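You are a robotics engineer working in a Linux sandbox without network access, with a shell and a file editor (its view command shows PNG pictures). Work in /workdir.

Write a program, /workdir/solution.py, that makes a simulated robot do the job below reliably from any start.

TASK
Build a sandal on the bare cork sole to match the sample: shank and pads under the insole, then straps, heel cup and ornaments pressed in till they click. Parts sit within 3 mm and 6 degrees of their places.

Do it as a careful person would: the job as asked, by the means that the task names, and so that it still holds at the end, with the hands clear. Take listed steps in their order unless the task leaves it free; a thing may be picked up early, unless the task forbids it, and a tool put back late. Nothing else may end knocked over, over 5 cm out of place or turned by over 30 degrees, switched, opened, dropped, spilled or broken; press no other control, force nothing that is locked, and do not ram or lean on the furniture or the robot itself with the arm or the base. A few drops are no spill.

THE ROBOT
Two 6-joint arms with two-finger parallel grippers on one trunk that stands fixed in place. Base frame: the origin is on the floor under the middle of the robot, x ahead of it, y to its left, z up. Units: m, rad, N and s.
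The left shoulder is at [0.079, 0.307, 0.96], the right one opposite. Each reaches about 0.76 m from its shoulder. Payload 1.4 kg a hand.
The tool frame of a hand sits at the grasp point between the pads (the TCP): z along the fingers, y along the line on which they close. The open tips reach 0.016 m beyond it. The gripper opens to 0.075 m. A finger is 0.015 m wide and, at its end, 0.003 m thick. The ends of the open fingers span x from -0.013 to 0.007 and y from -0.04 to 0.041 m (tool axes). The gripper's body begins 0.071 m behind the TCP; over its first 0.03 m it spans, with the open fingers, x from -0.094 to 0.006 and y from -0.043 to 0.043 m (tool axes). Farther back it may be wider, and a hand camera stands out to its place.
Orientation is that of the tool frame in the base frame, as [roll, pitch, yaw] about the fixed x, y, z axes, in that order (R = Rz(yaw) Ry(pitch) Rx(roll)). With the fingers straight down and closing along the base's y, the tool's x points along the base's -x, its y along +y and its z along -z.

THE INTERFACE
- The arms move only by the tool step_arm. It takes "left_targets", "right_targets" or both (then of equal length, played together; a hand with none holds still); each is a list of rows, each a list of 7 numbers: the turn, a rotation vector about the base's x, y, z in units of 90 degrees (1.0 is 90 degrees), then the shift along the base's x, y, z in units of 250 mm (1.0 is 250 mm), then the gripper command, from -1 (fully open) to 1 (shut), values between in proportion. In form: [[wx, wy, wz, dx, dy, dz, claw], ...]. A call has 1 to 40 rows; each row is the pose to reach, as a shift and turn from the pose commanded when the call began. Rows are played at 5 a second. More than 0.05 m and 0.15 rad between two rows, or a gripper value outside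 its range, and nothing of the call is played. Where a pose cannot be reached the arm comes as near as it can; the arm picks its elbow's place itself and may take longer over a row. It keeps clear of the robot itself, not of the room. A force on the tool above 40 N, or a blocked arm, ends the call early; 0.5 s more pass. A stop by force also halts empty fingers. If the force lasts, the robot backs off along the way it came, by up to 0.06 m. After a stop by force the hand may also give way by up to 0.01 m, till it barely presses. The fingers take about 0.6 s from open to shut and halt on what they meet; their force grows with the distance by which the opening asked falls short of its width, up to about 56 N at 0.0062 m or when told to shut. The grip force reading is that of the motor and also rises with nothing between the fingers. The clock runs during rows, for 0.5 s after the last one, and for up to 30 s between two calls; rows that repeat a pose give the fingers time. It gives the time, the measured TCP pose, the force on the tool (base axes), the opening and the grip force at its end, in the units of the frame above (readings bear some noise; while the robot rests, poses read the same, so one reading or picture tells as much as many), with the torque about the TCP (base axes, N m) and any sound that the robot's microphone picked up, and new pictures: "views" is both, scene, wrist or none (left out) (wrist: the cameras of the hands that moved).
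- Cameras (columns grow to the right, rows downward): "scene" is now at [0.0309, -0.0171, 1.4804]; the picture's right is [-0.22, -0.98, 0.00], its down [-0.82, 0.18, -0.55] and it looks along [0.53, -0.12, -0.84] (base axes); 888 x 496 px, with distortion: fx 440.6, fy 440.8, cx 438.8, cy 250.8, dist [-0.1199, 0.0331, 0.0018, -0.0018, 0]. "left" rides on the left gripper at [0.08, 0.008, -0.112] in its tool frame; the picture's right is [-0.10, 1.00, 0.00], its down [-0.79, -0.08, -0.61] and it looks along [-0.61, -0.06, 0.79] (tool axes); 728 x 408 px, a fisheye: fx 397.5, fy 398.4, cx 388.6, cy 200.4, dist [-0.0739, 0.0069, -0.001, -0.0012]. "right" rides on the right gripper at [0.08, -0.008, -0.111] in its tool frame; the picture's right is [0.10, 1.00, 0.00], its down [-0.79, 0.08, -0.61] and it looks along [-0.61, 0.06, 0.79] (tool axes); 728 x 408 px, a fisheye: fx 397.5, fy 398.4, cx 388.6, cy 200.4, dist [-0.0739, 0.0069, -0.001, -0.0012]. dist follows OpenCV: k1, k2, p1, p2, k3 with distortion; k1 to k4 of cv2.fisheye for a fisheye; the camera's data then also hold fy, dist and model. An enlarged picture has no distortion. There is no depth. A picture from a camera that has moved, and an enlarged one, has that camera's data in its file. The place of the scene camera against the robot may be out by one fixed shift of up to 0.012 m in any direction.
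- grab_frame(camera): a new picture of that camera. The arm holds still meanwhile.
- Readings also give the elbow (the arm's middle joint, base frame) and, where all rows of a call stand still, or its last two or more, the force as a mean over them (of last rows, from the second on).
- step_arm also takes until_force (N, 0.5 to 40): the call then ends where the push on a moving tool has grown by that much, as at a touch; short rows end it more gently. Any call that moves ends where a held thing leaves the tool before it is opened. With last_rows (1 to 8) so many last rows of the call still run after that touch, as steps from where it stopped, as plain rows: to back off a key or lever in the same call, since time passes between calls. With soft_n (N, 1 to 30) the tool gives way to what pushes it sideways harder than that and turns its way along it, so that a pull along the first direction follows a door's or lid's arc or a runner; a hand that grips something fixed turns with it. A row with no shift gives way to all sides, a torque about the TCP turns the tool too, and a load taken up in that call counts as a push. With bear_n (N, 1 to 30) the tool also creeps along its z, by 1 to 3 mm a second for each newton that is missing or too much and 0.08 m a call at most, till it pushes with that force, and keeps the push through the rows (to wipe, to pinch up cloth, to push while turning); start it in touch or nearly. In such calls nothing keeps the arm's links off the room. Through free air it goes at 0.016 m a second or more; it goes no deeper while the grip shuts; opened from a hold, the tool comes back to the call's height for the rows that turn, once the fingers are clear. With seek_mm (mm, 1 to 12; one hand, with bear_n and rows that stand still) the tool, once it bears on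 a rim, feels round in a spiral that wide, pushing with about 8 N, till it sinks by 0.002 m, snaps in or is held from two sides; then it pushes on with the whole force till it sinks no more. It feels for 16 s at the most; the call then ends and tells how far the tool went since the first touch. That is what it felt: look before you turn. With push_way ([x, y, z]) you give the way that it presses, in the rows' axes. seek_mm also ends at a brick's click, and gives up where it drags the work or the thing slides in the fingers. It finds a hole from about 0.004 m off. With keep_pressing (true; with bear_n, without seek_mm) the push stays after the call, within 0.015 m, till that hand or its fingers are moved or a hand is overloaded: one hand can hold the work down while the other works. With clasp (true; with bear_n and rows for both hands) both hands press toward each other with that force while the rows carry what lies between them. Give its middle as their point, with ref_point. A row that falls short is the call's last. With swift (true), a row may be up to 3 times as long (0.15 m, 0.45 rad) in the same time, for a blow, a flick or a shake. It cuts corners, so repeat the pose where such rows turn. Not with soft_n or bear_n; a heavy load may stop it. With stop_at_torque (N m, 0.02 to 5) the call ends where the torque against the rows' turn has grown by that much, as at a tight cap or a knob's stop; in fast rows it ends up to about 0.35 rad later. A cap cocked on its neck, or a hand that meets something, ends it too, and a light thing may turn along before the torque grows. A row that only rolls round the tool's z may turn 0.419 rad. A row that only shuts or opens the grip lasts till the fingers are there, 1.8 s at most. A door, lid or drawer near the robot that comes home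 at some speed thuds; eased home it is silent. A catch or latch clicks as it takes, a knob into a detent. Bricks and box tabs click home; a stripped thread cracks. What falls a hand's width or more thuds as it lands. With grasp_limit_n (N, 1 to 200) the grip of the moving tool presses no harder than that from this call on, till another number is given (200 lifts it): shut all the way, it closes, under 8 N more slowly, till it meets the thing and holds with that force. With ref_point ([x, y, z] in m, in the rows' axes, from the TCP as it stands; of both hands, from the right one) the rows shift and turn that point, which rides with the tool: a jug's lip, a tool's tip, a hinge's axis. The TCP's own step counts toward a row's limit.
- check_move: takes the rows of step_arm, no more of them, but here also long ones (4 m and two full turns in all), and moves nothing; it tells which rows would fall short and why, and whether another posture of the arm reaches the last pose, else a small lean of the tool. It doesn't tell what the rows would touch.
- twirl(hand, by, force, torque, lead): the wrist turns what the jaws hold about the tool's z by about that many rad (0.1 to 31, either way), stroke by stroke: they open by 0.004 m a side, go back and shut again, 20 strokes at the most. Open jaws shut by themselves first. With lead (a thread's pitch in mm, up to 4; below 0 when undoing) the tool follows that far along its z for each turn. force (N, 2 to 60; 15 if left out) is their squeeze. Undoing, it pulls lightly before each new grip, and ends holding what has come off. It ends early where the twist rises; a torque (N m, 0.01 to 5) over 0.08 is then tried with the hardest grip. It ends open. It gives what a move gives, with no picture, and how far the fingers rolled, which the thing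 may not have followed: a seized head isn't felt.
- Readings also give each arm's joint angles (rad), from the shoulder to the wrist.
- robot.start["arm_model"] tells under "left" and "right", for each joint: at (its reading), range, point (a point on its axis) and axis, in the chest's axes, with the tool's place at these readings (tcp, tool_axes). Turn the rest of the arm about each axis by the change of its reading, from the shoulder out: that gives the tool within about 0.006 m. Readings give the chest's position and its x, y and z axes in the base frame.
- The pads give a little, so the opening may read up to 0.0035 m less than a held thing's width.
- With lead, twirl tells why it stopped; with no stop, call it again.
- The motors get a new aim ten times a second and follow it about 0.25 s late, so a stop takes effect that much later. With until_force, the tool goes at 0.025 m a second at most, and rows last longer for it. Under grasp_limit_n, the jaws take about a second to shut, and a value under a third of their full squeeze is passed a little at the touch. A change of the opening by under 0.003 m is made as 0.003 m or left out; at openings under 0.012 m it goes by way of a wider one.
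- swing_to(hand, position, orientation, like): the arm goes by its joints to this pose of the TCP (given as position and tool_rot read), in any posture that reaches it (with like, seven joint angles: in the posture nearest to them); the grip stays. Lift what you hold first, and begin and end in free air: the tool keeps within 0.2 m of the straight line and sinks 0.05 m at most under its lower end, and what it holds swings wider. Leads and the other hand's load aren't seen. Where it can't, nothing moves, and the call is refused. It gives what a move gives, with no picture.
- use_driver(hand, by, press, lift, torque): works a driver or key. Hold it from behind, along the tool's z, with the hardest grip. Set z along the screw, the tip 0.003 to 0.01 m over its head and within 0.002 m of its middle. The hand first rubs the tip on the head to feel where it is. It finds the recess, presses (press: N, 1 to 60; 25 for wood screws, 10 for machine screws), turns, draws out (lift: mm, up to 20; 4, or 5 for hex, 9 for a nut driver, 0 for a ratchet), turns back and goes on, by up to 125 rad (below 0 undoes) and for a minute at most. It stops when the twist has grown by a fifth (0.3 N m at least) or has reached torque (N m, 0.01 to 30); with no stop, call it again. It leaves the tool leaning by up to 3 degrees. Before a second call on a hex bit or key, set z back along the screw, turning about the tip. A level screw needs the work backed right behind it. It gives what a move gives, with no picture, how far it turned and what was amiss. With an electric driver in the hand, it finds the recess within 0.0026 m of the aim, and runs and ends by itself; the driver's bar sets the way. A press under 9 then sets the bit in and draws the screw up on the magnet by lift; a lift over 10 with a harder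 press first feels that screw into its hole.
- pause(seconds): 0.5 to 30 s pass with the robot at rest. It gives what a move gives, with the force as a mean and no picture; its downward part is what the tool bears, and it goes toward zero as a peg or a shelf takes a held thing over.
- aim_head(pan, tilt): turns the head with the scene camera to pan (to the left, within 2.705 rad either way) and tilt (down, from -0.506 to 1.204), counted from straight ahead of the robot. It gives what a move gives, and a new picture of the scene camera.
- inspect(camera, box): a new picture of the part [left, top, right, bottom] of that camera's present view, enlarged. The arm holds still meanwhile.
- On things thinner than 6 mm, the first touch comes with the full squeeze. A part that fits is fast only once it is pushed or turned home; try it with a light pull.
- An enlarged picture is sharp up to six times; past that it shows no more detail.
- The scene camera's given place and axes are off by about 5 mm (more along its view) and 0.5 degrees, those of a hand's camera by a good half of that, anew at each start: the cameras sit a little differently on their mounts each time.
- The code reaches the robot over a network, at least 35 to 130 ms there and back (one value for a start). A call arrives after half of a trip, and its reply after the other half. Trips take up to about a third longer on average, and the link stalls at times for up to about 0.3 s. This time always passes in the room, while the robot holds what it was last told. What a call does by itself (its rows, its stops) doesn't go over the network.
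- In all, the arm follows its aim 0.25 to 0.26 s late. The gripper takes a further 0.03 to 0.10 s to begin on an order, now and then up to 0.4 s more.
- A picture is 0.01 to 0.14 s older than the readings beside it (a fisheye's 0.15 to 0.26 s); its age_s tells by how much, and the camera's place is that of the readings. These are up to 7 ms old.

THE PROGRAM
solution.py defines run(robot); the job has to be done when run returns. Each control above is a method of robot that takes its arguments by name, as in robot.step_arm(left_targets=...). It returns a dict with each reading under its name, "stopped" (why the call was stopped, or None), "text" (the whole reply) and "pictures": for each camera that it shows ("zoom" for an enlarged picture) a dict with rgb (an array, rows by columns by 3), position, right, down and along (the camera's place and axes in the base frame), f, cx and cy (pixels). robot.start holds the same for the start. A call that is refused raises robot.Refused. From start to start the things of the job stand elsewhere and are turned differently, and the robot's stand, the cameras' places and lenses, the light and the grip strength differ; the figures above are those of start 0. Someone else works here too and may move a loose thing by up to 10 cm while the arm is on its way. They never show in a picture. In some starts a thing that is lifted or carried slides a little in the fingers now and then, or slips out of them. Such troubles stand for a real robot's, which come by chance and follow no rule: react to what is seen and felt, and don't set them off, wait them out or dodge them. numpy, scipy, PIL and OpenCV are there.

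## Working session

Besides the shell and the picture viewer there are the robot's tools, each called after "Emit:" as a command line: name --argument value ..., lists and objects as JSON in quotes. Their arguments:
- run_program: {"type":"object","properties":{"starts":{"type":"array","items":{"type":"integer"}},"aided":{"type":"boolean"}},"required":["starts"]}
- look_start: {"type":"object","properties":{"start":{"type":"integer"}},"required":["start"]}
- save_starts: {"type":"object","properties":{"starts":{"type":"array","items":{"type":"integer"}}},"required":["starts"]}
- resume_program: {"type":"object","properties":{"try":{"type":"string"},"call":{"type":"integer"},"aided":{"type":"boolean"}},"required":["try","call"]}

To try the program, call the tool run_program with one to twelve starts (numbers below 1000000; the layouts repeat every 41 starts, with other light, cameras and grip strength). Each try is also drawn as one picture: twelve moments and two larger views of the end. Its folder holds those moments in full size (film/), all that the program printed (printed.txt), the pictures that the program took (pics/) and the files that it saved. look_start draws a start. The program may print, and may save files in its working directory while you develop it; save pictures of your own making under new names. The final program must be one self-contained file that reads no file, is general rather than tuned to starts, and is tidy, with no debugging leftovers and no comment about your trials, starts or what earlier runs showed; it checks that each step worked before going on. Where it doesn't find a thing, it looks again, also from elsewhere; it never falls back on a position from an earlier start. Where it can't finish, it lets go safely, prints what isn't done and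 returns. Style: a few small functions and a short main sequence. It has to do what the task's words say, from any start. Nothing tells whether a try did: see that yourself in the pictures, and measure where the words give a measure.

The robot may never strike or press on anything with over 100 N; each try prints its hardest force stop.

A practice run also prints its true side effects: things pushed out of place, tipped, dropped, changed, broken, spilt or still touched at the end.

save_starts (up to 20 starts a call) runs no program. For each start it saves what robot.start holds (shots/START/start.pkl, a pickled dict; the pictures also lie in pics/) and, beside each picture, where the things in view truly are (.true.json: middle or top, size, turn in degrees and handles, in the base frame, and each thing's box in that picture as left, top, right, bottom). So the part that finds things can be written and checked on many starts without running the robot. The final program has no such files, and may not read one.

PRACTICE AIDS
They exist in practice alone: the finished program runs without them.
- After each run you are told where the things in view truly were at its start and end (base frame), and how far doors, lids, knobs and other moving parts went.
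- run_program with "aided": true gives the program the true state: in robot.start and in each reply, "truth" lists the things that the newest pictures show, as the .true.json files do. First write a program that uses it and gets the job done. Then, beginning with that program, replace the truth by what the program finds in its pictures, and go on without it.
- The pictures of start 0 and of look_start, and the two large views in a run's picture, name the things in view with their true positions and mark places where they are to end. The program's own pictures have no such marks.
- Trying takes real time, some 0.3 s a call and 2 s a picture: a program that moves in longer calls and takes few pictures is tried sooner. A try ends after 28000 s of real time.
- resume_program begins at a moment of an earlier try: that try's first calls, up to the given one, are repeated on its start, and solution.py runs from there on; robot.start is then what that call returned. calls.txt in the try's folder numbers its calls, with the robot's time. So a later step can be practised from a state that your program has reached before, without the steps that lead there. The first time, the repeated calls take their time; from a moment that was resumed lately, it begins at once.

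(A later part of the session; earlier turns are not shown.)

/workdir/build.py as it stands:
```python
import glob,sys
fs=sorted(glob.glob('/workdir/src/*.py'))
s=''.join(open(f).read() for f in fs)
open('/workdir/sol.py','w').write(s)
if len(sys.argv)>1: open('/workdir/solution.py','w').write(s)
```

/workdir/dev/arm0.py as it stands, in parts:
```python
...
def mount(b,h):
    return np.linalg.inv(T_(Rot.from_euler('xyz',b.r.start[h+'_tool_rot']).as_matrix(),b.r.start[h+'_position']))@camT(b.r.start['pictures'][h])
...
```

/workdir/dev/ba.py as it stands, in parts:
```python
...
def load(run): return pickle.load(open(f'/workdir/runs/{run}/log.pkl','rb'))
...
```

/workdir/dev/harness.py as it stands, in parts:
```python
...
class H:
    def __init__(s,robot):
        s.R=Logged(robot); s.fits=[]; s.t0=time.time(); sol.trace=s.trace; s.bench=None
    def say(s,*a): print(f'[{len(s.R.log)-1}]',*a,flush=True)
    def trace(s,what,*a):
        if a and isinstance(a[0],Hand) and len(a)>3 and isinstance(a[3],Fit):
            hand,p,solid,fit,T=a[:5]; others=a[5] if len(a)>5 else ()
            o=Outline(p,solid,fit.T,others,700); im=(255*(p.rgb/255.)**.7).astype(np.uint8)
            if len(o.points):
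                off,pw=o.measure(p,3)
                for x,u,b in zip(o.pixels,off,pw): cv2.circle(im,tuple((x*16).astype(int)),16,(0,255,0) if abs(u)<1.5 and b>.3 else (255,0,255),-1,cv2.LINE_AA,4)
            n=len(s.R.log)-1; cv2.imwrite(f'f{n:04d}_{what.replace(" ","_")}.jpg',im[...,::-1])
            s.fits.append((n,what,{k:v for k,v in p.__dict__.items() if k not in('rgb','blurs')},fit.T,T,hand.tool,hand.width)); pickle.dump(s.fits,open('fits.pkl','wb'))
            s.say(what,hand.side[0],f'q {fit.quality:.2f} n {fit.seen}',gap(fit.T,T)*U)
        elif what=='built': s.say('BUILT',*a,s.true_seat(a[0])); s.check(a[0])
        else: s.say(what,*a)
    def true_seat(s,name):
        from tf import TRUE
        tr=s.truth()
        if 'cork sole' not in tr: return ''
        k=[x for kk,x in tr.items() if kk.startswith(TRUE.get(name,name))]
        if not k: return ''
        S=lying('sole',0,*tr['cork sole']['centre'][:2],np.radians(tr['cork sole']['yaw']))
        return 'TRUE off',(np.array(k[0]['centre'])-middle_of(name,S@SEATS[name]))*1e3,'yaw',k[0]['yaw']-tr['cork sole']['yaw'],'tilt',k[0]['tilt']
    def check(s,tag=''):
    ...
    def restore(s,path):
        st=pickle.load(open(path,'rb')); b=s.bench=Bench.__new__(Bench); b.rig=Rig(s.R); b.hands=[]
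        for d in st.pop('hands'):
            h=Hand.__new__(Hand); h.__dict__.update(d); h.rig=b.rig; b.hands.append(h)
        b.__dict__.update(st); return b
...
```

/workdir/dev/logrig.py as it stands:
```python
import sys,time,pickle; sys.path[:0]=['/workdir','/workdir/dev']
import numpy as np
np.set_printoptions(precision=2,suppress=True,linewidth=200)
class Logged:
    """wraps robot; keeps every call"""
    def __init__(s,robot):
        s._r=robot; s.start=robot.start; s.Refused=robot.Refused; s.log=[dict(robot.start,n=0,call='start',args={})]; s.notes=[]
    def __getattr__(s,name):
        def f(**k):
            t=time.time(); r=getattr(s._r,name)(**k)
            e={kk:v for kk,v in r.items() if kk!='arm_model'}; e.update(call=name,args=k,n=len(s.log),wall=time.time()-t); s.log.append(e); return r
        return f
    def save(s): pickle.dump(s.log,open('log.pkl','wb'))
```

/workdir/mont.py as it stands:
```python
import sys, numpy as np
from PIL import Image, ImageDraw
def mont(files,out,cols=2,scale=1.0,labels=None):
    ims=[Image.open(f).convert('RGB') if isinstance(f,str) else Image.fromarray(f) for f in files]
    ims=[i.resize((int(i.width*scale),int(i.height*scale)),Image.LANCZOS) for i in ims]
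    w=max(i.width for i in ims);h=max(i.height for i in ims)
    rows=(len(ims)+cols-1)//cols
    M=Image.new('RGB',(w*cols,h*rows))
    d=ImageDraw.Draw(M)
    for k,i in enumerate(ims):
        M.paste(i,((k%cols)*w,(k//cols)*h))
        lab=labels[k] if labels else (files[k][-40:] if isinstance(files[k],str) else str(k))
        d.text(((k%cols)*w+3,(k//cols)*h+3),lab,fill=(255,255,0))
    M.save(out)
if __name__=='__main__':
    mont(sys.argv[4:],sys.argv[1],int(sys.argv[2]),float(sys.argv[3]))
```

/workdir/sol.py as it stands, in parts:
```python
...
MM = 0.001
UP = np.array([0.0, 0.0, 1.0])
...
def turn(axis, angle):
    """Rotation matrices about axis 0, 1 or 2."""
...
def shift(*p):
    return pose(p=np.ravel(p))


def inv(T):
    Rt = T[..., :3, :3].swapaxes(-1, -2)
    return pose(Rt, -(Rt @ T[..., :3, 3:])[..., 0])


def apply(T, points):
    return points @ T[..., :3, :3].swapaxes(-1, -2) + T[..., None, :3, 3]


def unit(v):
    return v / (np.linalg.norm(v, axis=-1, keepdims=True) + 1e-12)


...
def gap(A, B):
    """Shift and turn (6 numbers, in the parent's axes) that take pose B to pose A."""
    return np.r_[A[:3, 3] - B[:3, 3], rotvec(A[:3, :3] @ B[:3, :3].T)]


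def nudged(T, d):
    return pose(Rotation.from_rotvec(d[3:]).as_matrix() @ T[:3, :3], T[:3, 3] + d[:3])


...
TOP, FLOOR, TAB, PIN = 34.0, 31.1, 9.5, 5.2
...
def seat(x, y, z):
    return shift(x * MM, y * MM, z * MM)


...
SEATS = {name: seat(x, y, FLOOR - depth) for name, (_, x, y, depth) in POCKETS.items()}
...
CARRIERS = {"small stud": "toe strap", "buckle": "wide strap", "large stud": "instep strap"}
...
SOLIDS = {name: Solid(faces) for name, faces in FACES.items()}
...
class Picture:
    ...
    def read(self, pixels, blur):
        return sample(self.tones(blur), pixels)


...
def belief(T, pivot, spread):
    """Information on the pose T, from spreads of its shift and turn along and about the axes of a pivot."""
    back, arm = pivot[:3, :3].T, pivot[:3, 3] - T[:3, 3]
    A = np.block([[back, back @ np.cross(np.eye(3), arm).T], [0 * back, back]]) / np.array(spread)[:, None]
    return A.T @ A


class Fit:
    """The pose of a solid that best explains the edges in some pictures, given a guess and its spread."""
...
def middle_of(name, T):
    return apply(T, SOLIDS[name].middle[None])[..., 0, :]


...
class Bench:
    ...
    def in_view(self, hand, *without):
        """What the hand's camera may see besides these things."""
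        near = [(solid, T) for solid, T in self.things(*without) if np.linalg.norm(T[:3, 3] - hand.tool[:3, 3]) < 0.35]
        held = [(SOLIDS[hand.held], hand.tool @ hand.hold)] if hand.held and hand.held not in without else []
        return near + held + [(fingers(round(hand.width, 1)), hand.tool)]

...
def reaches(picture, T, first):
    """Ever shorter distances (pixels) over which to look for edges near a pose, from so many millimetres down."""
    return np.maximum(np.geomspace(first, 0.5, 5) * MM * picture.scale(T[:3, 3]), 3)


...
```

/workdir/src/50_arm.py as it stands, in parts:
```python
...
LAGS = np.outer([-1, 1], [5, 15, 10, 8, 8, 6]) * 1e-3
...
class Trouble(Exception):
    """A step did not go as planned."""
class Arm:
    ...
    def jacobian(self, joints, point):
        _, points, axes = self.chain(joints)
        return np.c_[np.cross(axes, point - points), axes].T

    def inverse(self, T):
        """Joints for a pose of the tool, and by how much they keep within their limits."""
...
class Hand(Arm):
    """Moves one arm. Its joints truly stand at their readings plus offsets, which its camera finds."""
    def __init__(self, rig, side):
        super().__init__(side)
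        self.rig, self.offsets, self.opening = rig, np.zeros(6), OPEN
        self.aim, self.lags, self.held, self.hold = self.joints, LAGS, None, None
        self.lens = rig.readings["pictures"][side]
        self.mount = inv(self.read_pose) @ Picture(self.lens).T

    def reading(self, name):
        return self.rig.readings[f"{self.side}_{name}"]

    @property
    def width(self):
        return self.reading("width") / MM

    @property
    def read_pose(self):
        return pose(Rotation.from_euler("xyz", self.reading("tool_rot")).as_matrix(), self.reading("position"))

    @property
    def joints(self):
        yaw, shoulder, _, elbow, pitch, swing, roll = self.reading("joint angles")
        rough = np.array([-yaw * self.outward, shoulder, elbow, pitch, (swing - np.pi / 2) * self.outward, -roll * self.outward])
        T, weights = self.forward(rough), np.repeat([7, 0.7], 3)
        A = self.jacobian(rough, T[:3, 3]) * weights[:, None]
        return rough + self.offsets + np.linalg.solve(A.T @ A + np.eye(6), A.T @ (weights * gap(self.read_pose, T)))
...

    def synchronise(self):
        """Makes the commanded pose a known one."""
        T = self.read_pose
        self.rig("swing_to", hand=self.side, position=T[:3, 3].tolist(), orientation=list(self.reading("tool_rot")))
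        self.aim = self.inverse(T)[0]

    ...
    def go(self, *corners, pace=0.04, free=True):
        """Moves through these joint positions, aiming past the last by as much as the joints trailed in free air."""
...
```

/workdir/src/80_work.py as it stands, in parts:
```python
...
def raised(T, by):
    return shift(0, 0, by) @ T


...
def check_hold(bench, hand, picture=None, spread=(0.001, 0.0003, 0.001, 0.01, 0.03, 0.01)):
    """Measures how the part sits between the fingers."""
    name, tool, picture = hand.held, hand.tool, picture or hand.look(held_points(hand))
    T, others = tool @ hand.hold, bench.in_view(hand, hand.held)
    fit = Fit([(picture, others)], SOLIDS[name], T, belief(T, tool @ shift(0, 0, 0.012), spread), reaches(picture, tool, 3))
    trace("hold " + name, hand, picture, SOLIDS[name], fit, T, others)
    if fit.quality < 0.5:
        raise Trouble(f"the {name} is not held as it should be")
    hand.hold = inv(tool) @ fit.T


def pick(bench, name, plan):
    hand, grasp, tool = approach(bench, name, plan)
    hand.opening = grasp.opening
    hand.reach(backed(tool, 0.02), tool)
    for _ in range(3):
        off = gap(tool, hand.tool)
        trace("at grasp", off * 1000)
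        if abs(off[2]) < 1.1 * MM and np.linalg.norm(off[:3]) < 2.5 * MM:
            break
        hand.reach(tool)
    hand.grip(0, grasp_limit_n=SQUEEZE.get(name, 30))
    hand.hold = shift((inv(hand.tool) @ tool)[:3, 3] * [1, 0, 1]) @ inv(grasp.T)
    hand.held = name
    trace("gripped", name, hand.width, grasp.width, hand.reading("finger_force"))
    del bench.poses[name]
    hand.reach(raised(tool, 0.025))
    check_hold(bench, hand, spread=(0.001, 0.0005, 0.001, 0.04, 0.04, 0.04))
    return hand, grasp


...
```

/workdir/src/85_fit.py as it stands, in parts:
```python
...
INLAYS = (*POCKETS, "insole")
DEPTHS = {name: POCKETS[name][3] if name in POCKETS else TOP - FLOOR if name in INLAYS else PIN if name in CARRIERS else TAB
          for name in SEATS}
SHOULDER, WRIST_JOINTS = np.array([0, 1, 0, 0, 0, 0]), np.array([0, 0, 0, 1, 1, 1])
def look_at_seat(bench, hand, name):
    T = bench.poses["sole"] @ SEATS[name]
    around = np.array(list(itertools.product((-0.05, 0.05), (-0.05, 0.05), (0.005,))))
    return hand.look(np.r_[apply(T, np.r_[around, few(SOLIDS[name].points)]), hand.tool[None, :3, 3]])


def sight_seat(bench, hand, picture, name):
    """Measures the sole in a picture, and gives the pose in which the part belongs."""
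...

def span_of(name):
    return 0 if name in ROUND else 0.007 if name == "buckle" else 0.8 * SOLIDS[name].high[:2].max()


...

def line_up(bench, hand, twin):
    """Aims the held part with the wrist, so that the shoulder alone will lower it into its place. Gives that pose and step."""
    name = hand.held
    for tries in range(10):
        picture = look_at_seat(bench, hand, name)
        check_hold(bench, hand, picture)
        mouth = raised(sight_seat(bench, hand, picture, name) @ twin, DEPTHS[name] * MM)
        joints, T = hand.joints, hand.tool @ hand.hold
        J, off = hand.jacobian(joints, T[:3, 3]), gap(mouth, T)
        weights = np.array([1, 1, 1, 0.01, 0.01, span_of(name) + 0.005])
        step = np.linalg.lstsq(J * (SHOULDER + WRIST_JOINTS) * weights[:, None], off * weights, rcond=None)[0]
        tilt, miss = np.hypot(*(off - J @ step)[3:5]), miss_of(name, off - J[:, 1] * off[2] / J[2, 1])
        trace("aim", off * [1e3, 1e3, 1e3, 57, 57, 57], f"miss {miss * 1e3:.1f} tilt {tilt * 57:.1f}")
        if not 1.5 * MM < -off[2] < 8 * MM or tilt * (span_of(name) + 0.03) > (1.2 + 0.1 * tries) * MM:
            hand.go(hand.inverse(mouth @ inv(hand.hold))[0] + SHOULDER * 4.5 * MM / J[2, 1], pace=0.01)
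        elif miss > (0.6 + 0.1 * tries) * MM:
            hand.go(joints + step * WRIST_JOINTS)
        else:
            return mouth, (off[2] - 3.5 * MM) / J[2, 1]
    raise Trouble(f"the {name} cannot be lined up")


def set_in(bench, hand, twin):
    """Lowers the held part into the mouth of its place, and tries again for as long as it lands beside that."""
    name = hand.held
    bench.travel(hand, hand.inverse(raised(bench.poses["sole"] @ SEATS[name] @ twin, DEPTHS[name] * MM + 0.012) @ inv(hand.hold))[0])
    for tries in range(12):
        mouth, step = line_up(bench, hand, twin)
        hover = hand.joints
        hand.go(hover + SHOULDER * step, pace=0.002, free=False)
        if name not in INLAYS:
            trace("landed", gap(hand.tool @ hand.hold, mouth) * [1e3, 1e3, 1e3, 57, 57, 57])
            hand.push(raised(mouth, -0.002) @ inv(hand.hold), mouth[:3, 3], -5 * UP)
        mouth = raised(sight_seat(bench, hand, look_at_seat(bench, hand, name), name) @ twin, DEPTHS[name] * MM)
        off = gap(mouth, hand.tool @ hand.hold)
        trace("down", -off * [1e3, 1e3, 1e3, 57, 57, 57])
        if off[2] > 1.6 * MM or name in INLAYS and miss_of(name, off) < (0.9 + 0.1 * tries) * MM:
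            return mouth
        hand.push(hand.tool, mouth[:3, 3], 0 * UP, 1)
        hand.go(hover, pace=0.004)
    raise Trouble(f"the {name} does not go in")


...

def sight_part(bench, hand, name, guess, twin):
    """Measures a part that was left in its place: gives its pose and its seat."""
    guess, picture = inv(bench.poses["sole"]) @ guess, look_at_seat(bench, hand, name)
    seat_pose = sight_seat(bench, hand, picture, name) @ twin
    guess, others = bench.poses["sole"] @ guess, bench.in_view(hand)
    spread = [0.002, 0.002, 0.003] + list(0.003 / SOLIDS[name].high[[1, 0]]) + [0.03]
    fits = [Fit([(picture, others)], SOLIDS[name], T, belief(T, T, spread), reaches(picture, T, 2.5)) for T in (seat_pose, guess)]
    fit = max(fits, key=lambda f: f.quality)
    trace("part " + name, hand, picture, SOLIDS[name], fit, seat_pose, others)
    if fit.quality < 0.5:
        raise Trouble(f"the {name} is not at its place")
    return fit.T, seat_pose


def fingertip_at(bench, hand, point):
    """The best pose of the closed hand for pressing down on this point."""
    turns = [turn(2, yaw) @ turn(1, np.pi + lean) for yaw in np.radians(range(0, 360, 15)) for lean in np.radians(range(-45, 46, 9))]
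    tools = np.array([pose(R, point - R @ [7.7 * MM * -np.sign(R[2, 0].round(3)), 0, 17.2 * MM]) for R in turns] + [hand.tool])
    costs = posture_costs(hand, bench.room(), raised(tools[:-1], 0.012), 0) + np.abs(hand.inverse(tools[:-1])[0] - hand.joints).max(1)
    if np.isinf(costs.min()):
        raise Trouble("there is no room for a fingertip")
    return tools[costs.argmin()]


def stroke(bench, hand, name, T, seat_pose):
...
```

Emit:
resume_program --try "027_start1" --call 92 --aided true

```text
start 1: the program crashed; ended at 220 s after 25 calls; force stops 0; side effects: none; picture: runs/031_start1/film.png
truly, at the start (base frame, m): cork sole middle [0.469, -0.041, 0.757], turned -180.0 degrees; shoe shank middle [0.551, 0.269, 0.755], turned 153.0 degrees; heel pad middle [0.648, 0.252, 0.744], turned 70.0 degrees; forefoot pad middle [0.463, 0.159, 0.744], turned -9.0 degrees; leather insole middle [0.344, 0.203, 0.756], turned 174.0 degrees; heel cup middle [0.467, -0.251, 0.763], turned 175.0 degrees; toe strap middle [0.341, -0.083, 0.749], turned 13.0 degrees; wide strap middle [0.309, -0.253, 0.757], turned -78.0 degrees; instep strap middle [0.621, -0.466, 0.753], turned -133.0 degrees; small dome stud middle [0.367, -0.228, 0.747], turned -10.0 degrees; sandal buckle middle [0.601, -0.367, 0.762], turned 178.0 degrees; large dome stud middle [0.514, -0.439, 0.747], turned -109.0 degrees; insole rest middle [0.344, 0.204, 0.747], turned -96.0 degrees; vacuum flask middle [0.4, -0.82, 1.086], turned 0.0 degrees; ornament stand middle [0.564, -0.366, 0.749], turned -92.0 degrees; shank block middle [0.551, 0.269, 0.746], turned -117.0 degrees
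truly, at the end (base frame, m): cork sole middle [0.469, -0.041, 0.757], turned 180.0 degrees; shoe shank middle [0.471, -0.025, 0.768], turned 0.0 degrees; heel pad middle [0.468, 0.05, 0.773], turned 49.0 degrees; forefoot pad middle [0.463, 0.159, 0.744], turned -9.0 degrees; leather insole middle [0.344, 0.203, 0.756], turned 174.0 degrees; heel cup middle [0.467, -0.251, 0.763], turned 175.0 degrees; toe strap middle [0.341, -0.083, 0.749], turned 13.0 degrees; wide strap middle [0.309, -0.253, 0.757], turned -78.0 degrees; instep strap middle [0.621, -0.466, 0.753], turned -133.0 degrees; small dome stud middle [0.367, -0.228, 0.747], turned -10.0 degrees; sandal buckle middle [0.601, -0.367, 0.762], turned 178.0 degrees; large dome stud middle [0.514, -0.439, 0.747], turned -109.0 degrees; finished sandal middle [0.614, 0.021, 0.795], turned 174.0 degrees; insole rest middle [0.344, 0.204, 0.747], turned -96.0 degrees; sample sign middle [0.64, -0.255, 0.765], turned -90.0 degrees; ornament stand middle [0.564, -0.366, 0.749], turned -92.0 degrees
[2] heel pad l q 0.95 n 488 [10.1 -1.6 -3.9  0.1  0.8  0.9]
[4] heel pad l q 0.92 n 500 [-1.9 -0.6  2.3  0.   0.3  0.8]
[6] heel pad l q 0.92 n 500 [ 0.  -3.2  1.2 -0.  -0.1  1.2]
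[8] heel pad l q 0.93 n 500 [-0.1  0.3 -0.4 -0.2 -0.1  1.7]
[9] at grasp [ 0.3  2.2  0.6  3.4 -4.7  9.4]
[10] gripped heel pad 33.8 35.700000097981246 13.0
[12] hold heel pad l q 0.93 n 465 [ 3.3  0.1 -1.3 -0.2 -1.3  0.1]
[14] hold heel pad l q 0.95 n 459 [ 1.1 -0.3 -0.5 -0.  -0.3 -0. ]
[14] sole l q 0.88 n 664 [ 1.1 -0.8 -2.2  0.4 -0.3  0.2]
[14] aim [ -0.3   0.8 -13.9   0.9   0.1   0.5] miss 4.5 tilt 0.5
[16] hold heel pad l q 0.94 n 462 [-0.4  0.   0.2 -0.1  0.  -0.1]
[16] sole l q 0.85 n 643 [-0.5 -0.9  0.1 -0.  -0.  -0.1]
[16] aim [ 0.6 -1.9 -1.3 -0.1 -0.2  0. ] miss 2.4 tilt 0.2
[18] hold heel pad l q 0.96 n 464 [ 0.1  0.1 -0.1  0.2  0.   0. ]
[18] sole l q 0.84 n 650 [ 0.3 -0.3  0.9 -0.1 -0.1  0. ]
[18] aim [-2.4  1.4 -4.9  0.2  0.8  0.1] miss 0.9 tilt 0.1
[20] hold heel pad l q 0.96 n 463 [ 0.1 -0.  -0.   0.1 -0.1 -0. ]
[20] sole l q 0.84 n 650 [-0.2  0.5 -0.5  0.   0.1  0. ]
[20] aim [-2.2  1.3 -4.7  0.1  0.8 -0.1] miss 0.8 tilt 0.2
[22] sole l q 0.80 n 660 [ 0.1  0.2 -0.2  0.   0.   0. ]
[22] down [-0.1  0.1 -1.8  0.3 -0.   0.1]
[25] sole l q 0.86 n 676 [-0.1 -0.1 -0.1  0.  -0.1  0. ]
[25] part heel pad l q 0.38 n 409 [-1.4  0.2  7.3 -1.3  5.7 -0.1]
Traceback (most recent call last):
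  File "solution.py", line 7, in run
    for name in loose(b): install(b,name)
                          ~~~~~~~^^^^^^^^
  File "/workdir/sol.py", line 1598, in install
    fit_in(bench, hand, grasp, inv(plan.seats[0]) @ goal)
    ~~~~~~^^^^^^^^^^^^^^^^^^^^^^^^^^^^^^^^^^^^^^^^^^^^^^^
  File "/workdir/sol.py", line 1581, in fit_in
    T, seat_pose = sight_part(bench, hand, name, T, twin)
                   ~~~~~~~~~~^^^^^^^^^^^^^^^^^^^^^^^^^^^^
  File "/workdir/sol.py", line 1542, in sight_part
    raise Trouble(f"the {name} is not at its place")
sol.Trouble: the heel pad is not at its place
```

```bash
cd /workdir && python3 mont.py v/m.png 2 1 runs/031_start1/f0022_sole.jpg runs/031_start1/f0025_part_heel_pad.jpg; python3 - <<'E'
import pickle
L=pickle.load(open('/workdir/runs/031_start1/log.pkl','rb'))
for e in L[20:]:
    print(e['n'],e['call'],e.get('left_position'),e.get('left_width'),[ (t['centre'],t['tilt']) for t in e.get('truth') or [] if t['name']=='heel pad'])
E
```

```text
20 inspect None None [([0.469, 0.049, 0.782], 1)]
21 step_arm [0.4612, 0.0525, 0.7871] 0.0338 [([0.466, 0.05, 0.775], 1)]
22 inspect None None [([0.466, 0.05, 0.775], 1)]
23 step_arm [0.4611, 0.0523, 0.787] 0.0458 [([0.468, 0.05, 0.773], 23)]
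24 step_arm [0.4422, 0.0558, 0.8177] 0.0458 [([0.468, 0.05, 0.773], 23)]
25 inspect None None [([0.468, 0.05, 0.773], 23)]
```

View /workdir/v/m.png

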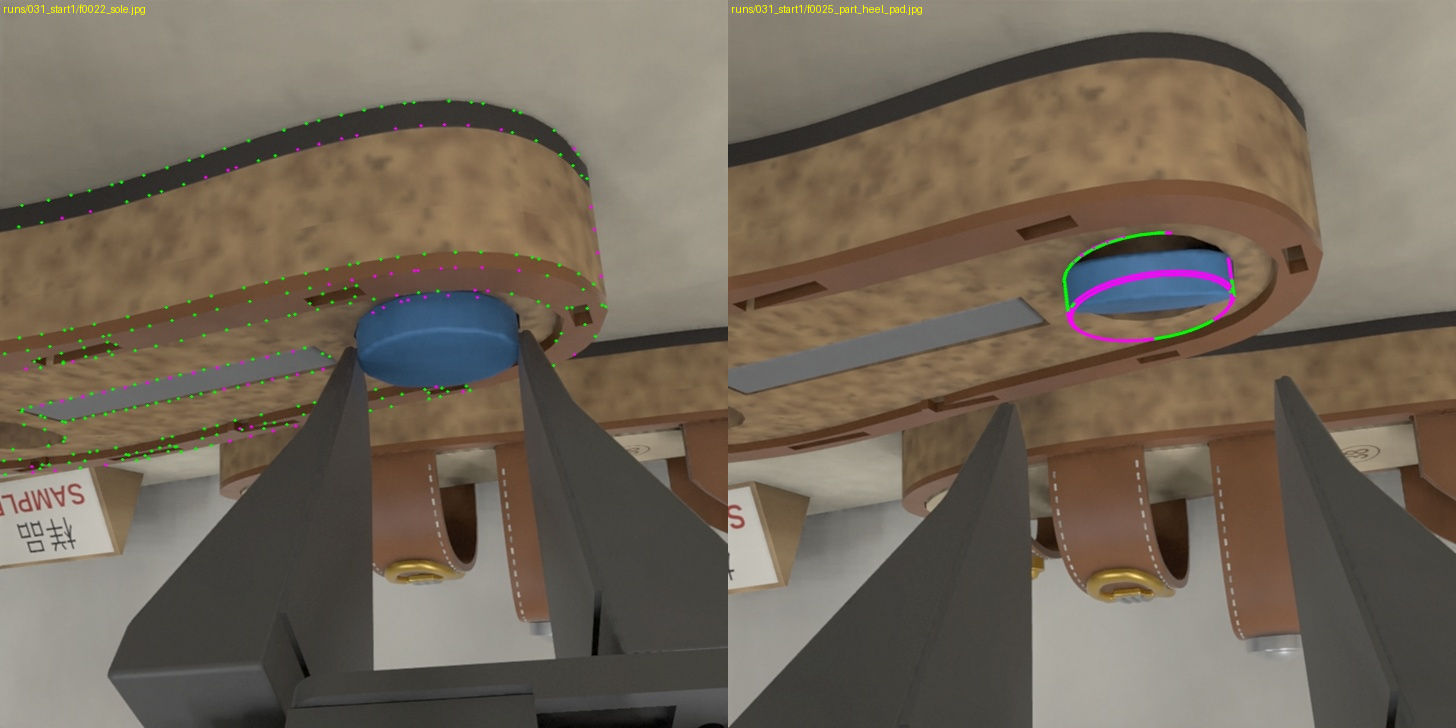

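```bash
cd /workdir
python3 - <<'E'
p='src/80_work.py'; s=open(p).read()
s=s.replace('''    T, others = tool @ hand.hold, bench.in_view(hand, hand.held)
''','''    T, others = tool @ hand.seen, bench.in_view(hand, hand.held)
''')
s=s.replace('''    hand.hold = inv(tool) @ fit.T


def pick''','''    hand.seen = inv(tool) @ fit.T


def pick''')
s=s.replace('''    hand.hold = shift((inv(hand.tool) @ tool)[:3, 3] * [1, 0, 1]) @ inv(grasp.T)
    hand.held = name
''','''    hand.held, hand.seen, hand.range = name, shift((inv(hand.tool) @ tool)[:3, 3] * [1, 0, 1]) @ inv(grasp.T), None
''')
open(p,'w').write(s)
p='src/50_arm.py'; s=open(p).read()
s=s.replace('''        self.aim, self.lags, self.held, self.hold = self.joints, LAGS, None, None
''','''        self.aim, self.lags, self.held, self.seen, self.range = self.joints, LAGS, None, None, None
''')
s=s.replace('''    def synchronise(self):''','''    @property
    def hold(self):
        """The held part's pose in the tool frame: as it was seen, but at the range from the camera that was felt."""
        ray = middle_of(self.held, self.seen) - self.mount[:3, 3]
        return shift(unit(ray) * self.range - ray) @ self.seen if self.range else self.seen

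    def synchronise(self):''')
open(p,'w').write(s)
p='src/85_fit.py'; s=open(p).read()
s=s.replace('''def line_up(''','''def touch_off(bench, hand, twin):
    """Rests a small part beside its place: the height at which it bears tells how far it is from the camera."""
    name = hand.held
    aside = seat(8, 0, PIN - 0.4) if name in CARRIERS else seat(0, -20 * np.sign(SEATS[name][1, 3]), DEPTHS[name])
    spot = sight_held(bench, hand) @ aside @ twin
    hover = hand.inverse(raised(spot, 0.006) @ inv(hand.hold))[0]
    hand.go(hover, pace=0.01)
    hand.go(hover - SHOULDER * 0.012 / hand.jacobian(hover, spot[:3, 3])[2, 1], pace=0.003, free=False)
    spot = sight_held(bench, hand) @ aside @ twin
    ray = middle_of(name, hand.tool @ hand.hold) - (hand.tool @ hand.mount)[:3, 3]
    hand.range = np.linalg.norm(ray) * (1 + gap(spot, hand.tool @ hand.hold)[2] / ray[2])
    trace("touch", gap(hand.tool @ hand.hold, spot) * [1e3, 1e3, 1e3, 57, 57, 57], "stretch", gap(hand.hold, hand.seen)[:3] * 1e3)
    hand.go(hover, pace=0.005)


def line_up(''')
s=s.replace('''        picture = look_at_seat(bench, hand, name)
        check_hold(bench, hand, picture)
        mouth = raised(sight_seat(bench, hand, picture, name) @ twin, DEPTHS[name] * MM)
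''','''        mouth = raised(sight_held(bench, hand) @ twin, DEPTHS[name] * MM)
''')
s=s.replace('''def span_of(''','''def sight_held(bench, hand):
    """Measures the held part and its seat in one picture."""
    picture = look_at_seat(bench, hand, hand.held)
    check_hold(bench, hand, picture)
    return sight_seat(bench, hand, picture, hand.held)


def span_of(''')
s=s.replace('''    for tries in range(12):
        mouth, step''','''    for tries in range(12):
        if tries % 4 == 0 and SOLIDS[name].radius < 0.035:
            touch_off(bench, hand, twin)
        mouth, step''')
old=s[s.index('def sight_part'):s.index('def fingertip_at')]
new='''def sight_part(bench, hand, name, guess, twin):
    """Measures a part that was left in its place: gives its pose and its seat."""
    guess, picture = inv(bench.poses["sole"]) @ guess, look_at_seat(bench, hand, name)
    seat_pose, solid = sight_seat(bench, hand, picture, name) @ twin, SOLIDS[name]
    lever, others = 1 / solid.high[[1, 0]], bench.in_view(hand)

    def fitted(T, spread):
        prior = belief(T, T, [spread] * 3 + list(spread * lever) + [0.03])
        return Fit([(picture, others)], solid, T, prior, reaches(picture, T, 2.5))

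    fit = home = fitted(seat_pose, 0.0003)
    if home.quality < 0.85:
        tipped = [nudged(raised(seat_pose, DEPTHS[name] * MM / 2), np.r_[0.002 * way, np.cross(way, UP) * DEPTHS[name] * MM / 2 / reach])
                  for way in turn(2, np.arange(8) * np.pi / 4)[:, 0] for reach in [(apply(seat_pose, solid.points) @ way).ptp() / 3]]
        fit = max((fitted(T, 0.002) for T in [bench.poses["sole"] @ guess] + tipped * (name in INLAYS)), key=lambda f: f.quality)
        trace("home", home.quality)
        fit = fit if fit.quality > home.quality + 0.1 else home
    trace("part " + name, hand, picture, solid, fit, seat_pose, others)
    if fit.quality < 0.5:
        raise Trouble(f"the {name} is not at its place")
    return fit.T, seat_pose


'''
new=new.replace("[(apply(seat_pose, solid.points) @ way).ptp() / 3]","[np.ptp(apply(seat_pose, solid.points) @ way) / 3]")
s=s.replace(old,new)
open(p,'w').write(s)
p='dev/harness.py'; s=open(p).read()
s=s.replace("h=Hand.__new__(Hand); h.__dict__.update(d);","d.pop('hold',None); h=Hand.__new__(Hand); h.__dict__.update(d);")
s=s.replace("        else: s.say(what,*a)\n","        elif what in('touch','down','aim','pressed'): s.say(what,*a,s.true_seat(next(x.held for x in s.bench.hands if x.held),True))\n        else: s.say(what,*a)\n")
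s=s.replace("def true_seat(s,name):","def true_seat(s,name,mouth=False):")
s=s.replace("""        return 'TRUE off',(np.array(k[0]['centre'])-middle_of(name,S@SEATS[name]))*1e3,'yaw',k[0]['yaw']-tr['cork sole']['yaw'],'tilt',k[0]['tilt']""","""        return f"TRUE {(np.array(k[0]['centre'])-middle_of(name,S@SEATS[name]))*1e3-UP*DEPTHS[name]*mouth} yaw {(k[0]['yaw']-tr['cork sole']['yaw']+90)%180-90} tilt {k[0]['tilt']}\"""")
open(p,'w').write(s)
E
python3 build.py
```

```text
(no output)
```

Emit:
resume_program --try "027_start1" --call 92 --aided true

```text
start 1: the program crashed; ended at 372 s after 116 calls; force stops 0; side effects: none; picture: runs/032_start1/film.png
truly, at the start (base frame, m): cork sole middle [0.469, -0.041, 0.757], turned -180.0 degrees; shoe shank middle [0.551, 0.269, 0.755], turned 153.0 degrees; heel pad middle [0.648, 0.252, 0.744], turned 70.0 degrees; forefoot pad middle [0.463, 0.159, 0.744], turned -9.0 degrees; leather insole middle [0.344, 0.203, 0.756], turned 174.0 degrees; heel cup middle [0.467, -0.251, 0.763], turned 175.0 degrees; toe strap middle [0.341, -0.083, 0.749], turned 13.0 degrees; wide strap middle [0.309, -0.253, 0.757], turned -78.0 degrees; instep strap middle [0.621, -0.466, 0.753], turned -133.0 degrees; small dome stud middle [0.367, -0.228, 0.747], turned -10.0 degrees; sandal buckle middle [0.601, -0.367, 0.762], turned 178.0 degrees; large dome stud middle [0.514, -0.439, 0.747], turned -109.0 degrees; insole rest middle [0.344, 0.204, 0.747], turned -96.0 degrees; vacuum flask middle [0.4, -0.82, 1.086], turned 0.0 degrees; ornament stand middle [0.564, -0.366, 0.749], turned -92.0 degrees; shank block middle [0.551, 0.269, 0.746], turned -117.0 degrees
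truly, at the end (base frame, m): cork sole middle [0.469, -0.04, 0.757], turned -180.0 degrees; shoe shank middle [0.471, -0.024, 0.768], turned 1.0 degrees; heel pad middle [0.47, 0.05, 0.766], turned 80.0 degrees; forefoot pad middle [0.469, -0.094, 0.766], turned 0.0 degrees; leather insole middle [0.344, 0.203, 0.756], turned 174.0 degrees; heel cup middle [0.467, -0.251, 0.763], turned 175.0 degrees; toe strap middle [0.341, -0.083, 0.749], turned 13.0 degrees; wide strap middle [0.309, -0.253, 0.757], turned -78.0 degrees; instep strap middle [0.621, -0.466, 0.753], turned -133.0 degrees; small dome stud middle [0.367, -0.228, 0.747], turned -10.0 degrees; sandal buckle middle [0.601, -0.367, 0.762], turned 178.0 degrees; large dome stud middle [0.514, -0.439, 0.747], turned -109.0 degrees; finished sandal middle [0.614, 0.021, 0.795], turned 174.0 degrees; sample sign middle [0.64, -0.255, 0.765], turned -90.0 degrees; ornament stand middle [0.564, -0.366, 0.749], turned -92.0 degrees; insole rest middle [0.344, 0.204, 0.747], turned -96.0 degrees
n 367 [-1.03   0.489  2.433  0.5    5.847 -0.311]
[57] stroke 0.8 [ 0.769  0.642 -0.844]
[58] stroke 1.3 [ 0.994  0.918 -0.97 ]
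[59] stroke 1.7 [ 2.559 -0.737 -0.629]
[60] stroke 2.1 [ 3.357 -1.107 -0.778]
[64] sole l q 0.89 n 490 [ 2.728  1.844 -0.573 -0.201 -0.097  0.   ]
[64] home 0.6298890834792762
[64] part forefoot pad l q 0.93 n 371 [-3.684  0.594  2.711  1.018  1.472  0.011]
[68] stroke 0.8 [ 2.405  1.8   -0.259]
[69] stroke 1.3 [ 3.569  0.939 -0.367]
[70] stroke 1.7 [ 6.67  -1.542  0.571]
[74] sole l q 0.88 n 474 [-0.768  0.445  0.531  0.237  0.118  0.307]
[74] home 0.6824494949494949
[74] part forefoot pad l q 0.95 n 373 [-3.795  0.423  2.635  0.648  0.662 -0.153]
[78] stroke 0.8 [ 2.214  2.018 -0.398]
[79] stroke 1.3 [ 3.184  1.491 -0.747]
[80] stroke 1.7 [ 3.963  1.084 -0.22 ]
[81] stroke 2.1 [7.35  0.189 0.579]
[85] sole l q 0.89 n 501 [ 0.717 -0.367 -0.199 -0.156 -0.13  -0.231]
[85] home 0.6277456647398842
[85] part forefoot pad l q 0.95 n 374 [-3.94   0.467  2.842  0.737  0.645  0.072]
[89] stroke 0.8 [ 2.84   1.446 -0.158]
[90] stroke 1.3 [ 3.34   1.117 -0.125]
[91] stroke 1.7 [ 4.941  0.803 -0.089]
[92] stroke 2.1 [ 6.719 -0.866  0.162]
[96] sole l q 0.89 n 495 [ 0.085 -0.005 -0.265 -0.064  0.03  -0.019]
[96] home 0.6409638554216868
[96] part forefoot pad l q 0.98 n 376 [-3.938  0.502  2.925  0.65   0.544  0.105]
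[100] stroke 0.8 [ 2.626  1.659 -0.421]
[101] stroke 1.3 [ 4.096  0.734 -0.27 ]
[102] stroke 1.7 [ 5.851 -0.437  0.05 ]
[106] sole l q 0.87 n 474 [-0.209  0.154  0.551  0.203  0.02   0.243]
[106] home 0.6942637492607925
[106] part forefoot pad l q 0.99 n 394 [-3.608  0.381  2.803  0.403  0.313 -0.092]
[110] stroke 0.8 [ 1.977  1.885 -0.36 ]
[111] stroke 1.3 [ 2.858  1.893 -0.309]
[112] stroke 1.7 [ 3.793  1.521 -0.511]
[113] stroke 2.1 [ 7.717 -1.568  1.177]
Traceback (most recent call last):
  File "solution.py", line 7, in run
    for name in loose(b): install(b,name)
                          ~~~~~~~^^^^^^^^
  File "/workdir/sol.py", line 1634, in install
    fit_in(bench, hand, grasp, inv(plan.seats[0]) @ goal)
    ~~~~~~^^^^^^^^^^^^^^^^^^^^^^^^^^^^^^^^^^^^^^^^^^^^^^^
  File "/workdir/sol.py", line 1624, in fit_in
    raise Trouble(f"the {name} does not sit right")
sol.Trouble: the forefoot pad does not sit right
```

```bash
cd /workdir && sed -i "s/    def say(s,\*a): print(f'\[{len(s.R.log)-1}\]',\*a,flush=True)/    def say(s,*a):\n        with np.printoptions(precision=1,suppress=True): print(f'[{len(s.R.log)-1}]',*a,flush=True,file=s.out)/; s/s.R=Logged(robot);/s.R=Logged(robot); s.out=open('trace.txt','w');/" dev/harness.py; head -62 runs/032_start1/printed.txt | cut -c1-150; ls runs/032_start1/*part*; python3 mont.py v/m.png 3 0.7 runs/032_start1/*part_heel*.jpg runs/032_start1/f0053_part*.jpg runs/032_start1/f0106_part*.jpg
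```

```text
[2] heel pad l q 0.95 n 487 [10.1 -1.6 -4.   0.1  0.8  0.9]
[4] heel pad l q 0.92 n 500 [-1.8 -0.8  2.3  0.1  0.3  0.4]
[5] at grasp [ 0.7  0.8 -0.2  4.2 -0.3  4.4]
[6] gripped heel pad 34.0 35.700000097981246 12.9
[8] hold heel pad l q 0.95 n 454 [ 3.4 -0.2 -0.1 -1.5 -1.3  0.8]
[10] hold heel pad l q 0.93 n 450 [ 0.3  0.2 -0.2 -0.2 -0.3  0.1]
[10] sole l q 0.81 n 294 [ 0.4  0.4 -1.6  0.3 -0.1 -0. ]
[13] hold heel pad l q 0.94 n 306 [ 0.2 -0.2  0.1  0.2 -0.8 -0.1]
[13] sole l q 0.80 n 223 [-1.1 -1.4  0.7 -0.  -0.  -0.2]
[13] touch [-4.353  2.164  0.     1.218 -0.363  0.177] stretch [ 1.813  0.177 -3.028] TRUE [ -4.632 -18.46    0.4  ] yaw 80.0 tilt 2
[15] hold heel pad l q 0.97 n 457 [ 0.397  0.198 -0.315  0.201  0.587  0.051]
[15] sole l q 0.79 n 263 [ 2.332  1.991  0.534 -0.068 -0.075  0.39 ]
[15] aim [ 2.969 20.793 -8.617 -0.474  0.368  0.083] miss 19.4 tilt 4.8 TRUE [ -2.632 -21.46    8.4  ] yaw 80.0 tilt 1
[17] hold heel pad l q 0.96 n 456 [-0.002  0.013 -0.016 -0.111 -0.02   0.005]
[17] sole l q 0.83 n 293 [ 0.182  0.321 -0.296  0.004  0.001 -0.071]
[17] aim [-0.643  2.509 -5.763  0.482  0.265 -0.086] miss 1.5 tilt 0.2 TRUE [ 0.368 -3.46   6.4  ] yaw 80.0 tilt 0
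[19] hold heel pad l q 0.98 n 455 [-0.05  -0.013  0.006 -0.135 -0.114  0.009]
[19] sole l q 0.81 n 273 [-0.47  -0.623 -0.378  0.088  0.002  0.05 ]
[19] aim [-2.117  1.392 -5.65   0.521  0.924 -0.267] miss 0.4 tilt 0.2 TRUE [ 2.368 -2.46   6.4  ] yaw 80.0 tilt 1
[21] sole l q 0.80 n 281 [-0.965 -0.102 -0.833  0.065  0.128 -0.169]
[21] down [ 0.854 -0.346 -0.899 -0.218 -0.596  0.477] TRUE [ 0.368 -1.46  -0.6  ] yaw 80.0 tilt 0
[24] hold heel pad l q 0.97 n 455 [-0.207 -0.034  0.077  0.198  0.133 -0.026]
[24] sole l q 0.81 n 281 [ 1.365  0.525  1.135 -0.097 -0.107  0.27 ]
[24] aim [-1.381  0.669 -4.305  0.006  0.449 -0.323] miss 0.4 tilt 0.2 TRUE [ 1.368 -1.46   4.4  ] yaw 80.0 tilt 0
[26] sole l q 0.78 n 280 [-1.135 -0.625 -0.81   0.123  0.032 -0.236]
[26] down [-0.071  0.799 -0.763  0.275 -0.179  0.372] TRUE [-0.632 -0.46  -0.6  ] yaw 80.0 tilt 0
[29] sole l q 0.84 n 329 [-0.889 -0.588  0.604 -0.148 -0.051 -0.044]
[29] part heel pad l q 0.93 n 237 [-0.195  0.207 -0.063  0.509  0.276 -0.045]
[29] BUILT heel pad TRUE [ 0.368 -0.46  -0.6  ] yaw 80.0 tilt 0
[29] CHECKPOINT heel pad t 231.1 wall 50
[31] forefoot pad l q 0.95 n 500 [ 5.064  1.118 -2.477  0.169  0.7   -0.37 ]
[31] sample l q 0.90 n 114 [ 2.828 -2.439 -2.399 -0.025  0.065 -1.553]
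[33] forefoot pad l q 0.94 n 500 [-0.53  -0.754  0.169 -0.245 -0.295 -0.053]
[34] at grasp [ 0.387 -0.575  0.721 -1.268 -5.006 -0.053]
[35] gripped forefoot pad 29.0 30.43789671117375 6.1
[37] hold forefoot pad l q 0.95 n 462 [ 1.506 -0.372 -0.556  0.301 -0.255  0.072]
[39] hold forefoot pad l q 0.95 n 467 [-0.089  0.204  0.072  0.527 -0.317  0.444]
[39] sole l q 0.90 n 390 [-0.478 -0.534  1.883 -0.181  0.024  0.203]
[42] hold forefoot pad l q 0.92 n 346 [-0.081 -0.019  1.05  -0.268 -1.036 -0.105]
[42] sole l q 0.89 n 434 [ 0.522 -0.028 -1.033 -0.065  0.044 -0.058]
[42] touch [-3.709 -0.158  0.     0.363 -0.596 -0.373] stretch [ 0.444  0.043 -0.758] TRUE [-3.642 19.14  -0.6  ] yaw -1.0 tilt 0
[44] hold forefoot pad l q 0.95 n 466 [-0.045 -0.011 -0.138  0.005  0.448  0.055]
[44] sole l q 0.90 n 408 [ 1.897  1.544  0.875 -0.055 -0.133  0.153]
[44] aim [  4.203 -20.927  -6.006  -0.152   0.317   0.014] miss 23.1 tilt 5.0 TRUE [-3.642 20.14   6.4  ] yaw 0.0 tilt 0
[46] hold forefoot pad l q 0.93 n 464 [-0.209 -0.069  0.139 -0.318 -0.027 -0.125]
[46] sole l q 0.90 n 419 [-2.551 -1.954  0.337  0.05   0.125 -0.189]
[46] aim [-3.21  -1.413 -4.014  0.432  0.389 -0.19 ] miss 3.4 tilt 1.0 TRUE [3.358 1.14  4.4  ] yaw 0.0 tilt 0
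[48] hold forefoot pad l q 0.98 n 466 [-1.308  0.224  0.777  0.497  0.652 -0.652]
[48] sole l q 0.92 n 455 [ 0.414 -0.064 -0.126 -0.133 -0.08  -0.089]
[48] aim [-0.7    0.911 -3.687  0.549 -1.019  0.472] miss 0.3 tilt 1.3 TRUE [ 1.358 -1.86   3.4  ] yaw 0.0 tilt 1
[50] sole l q 0.91 n 465 [ 0.186  0.395 -0.03   0.161 -0.014  0.141]
[50] down [-0.829  0.684 -2.11  -0.178  1.378 -0.575] TRUE [-0.642  0.14  -2.6  ] yaw 0.0 tilt 1
[53] sole l q 0.86 n 471 [-0.499  0.037  0.433 -0.077  0.093 -0.039]
[53] home 0.7095691102406267
[53] part forefoot pad l q 0.82 n 367 [-1.03   0.489  2.433  0.5    5.847 -0.311]
[57] stroke 0.8 [ 0.769  0.642 -0.844]
[58] stroke 1.3 [ 0.994  0.918 -0.97 ]
[59] stroke 1.7 [ 2.559 -0.737 -0.629]
[60] stroke 2.1 [ 3.357 -1.107 -0.778]
[64] sole l q 0.89 n 490 [ 2.728  1.844 -0.573 -0.201 -0.097  0.   ]
[64] home 0.6298890834792762
[64] part forefoot pad l q 0.93 n 371 [-3.684  0.594  2.711  1.018  1.472  0.011]
runs/032_start1/f0029_part_heel_pad.jpg
runs/032_start1/f0053_part_forefoot_pad.jpg
runs/032_start1/f0064_part_forefoot_pad.jpg
runs/032_start1/f0074_part_forefoot_pad.jpg
runs/032_start1/f0085_part_forefoot_pad.jpg
runs/032_start1/f0096_part_forefoot_pad.jpg
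runs/032_start1/f0106_part_forefoot_pad.jpg
```

View /workdir/v/m.png

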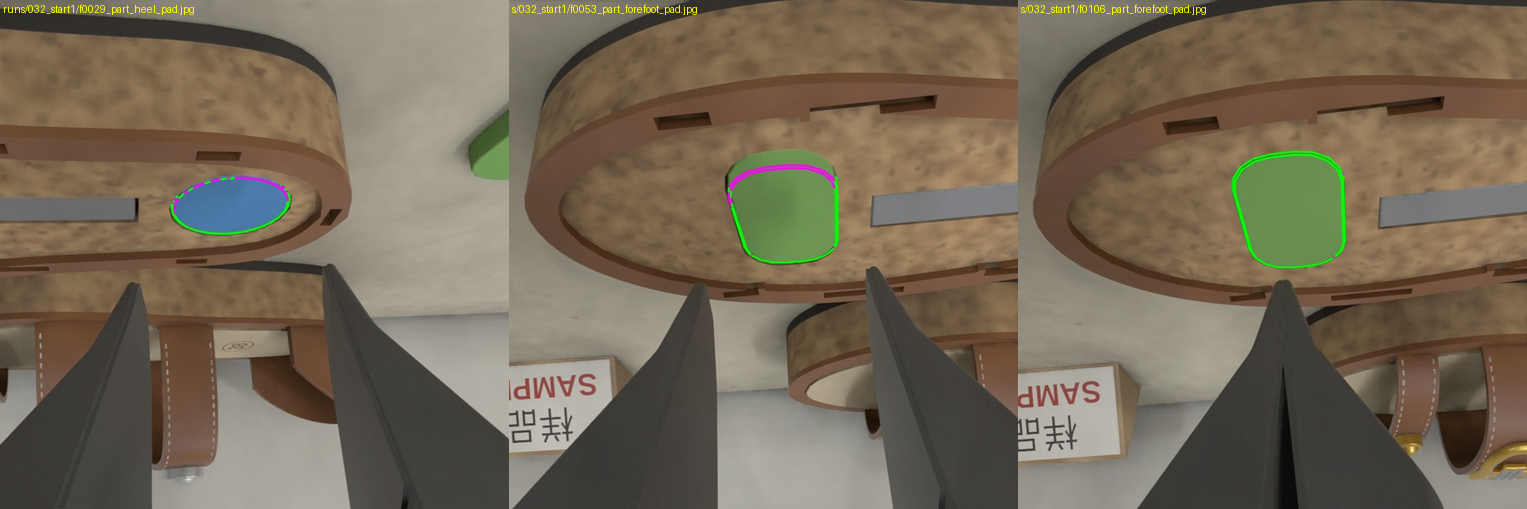

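```bash
cd /workdir && cat > /tmp/a.py <<'E'
import sys; sys.path[:0]=['/workdir','/workdir/dev']
from harness import *
L=pickle.load(open('runs/032_start1/log.pkl','rb')); F=pickle.load(open('runs/032_start1/fits.pkl','rb'))
out=[]
for n,box in((106,(270,190,510,410)),(29,(220,190,460,410))):
    im=L[n]['pictures']['zoom']['rgb']; x0,y0,x1,y1=box
    out.append(cv2.resize((255*(im[y0:y1,x0:x1]/255.)**.7).astype(np.uint8),None,fx=3.2,fy=3.2,interpolation=cv2.INTER_CUBIC))
cv2.imwrite('v/m.png',np.hstack(out)[...,::-1])
E
python3 /tmp/a.py
```

```text
(no output)
```

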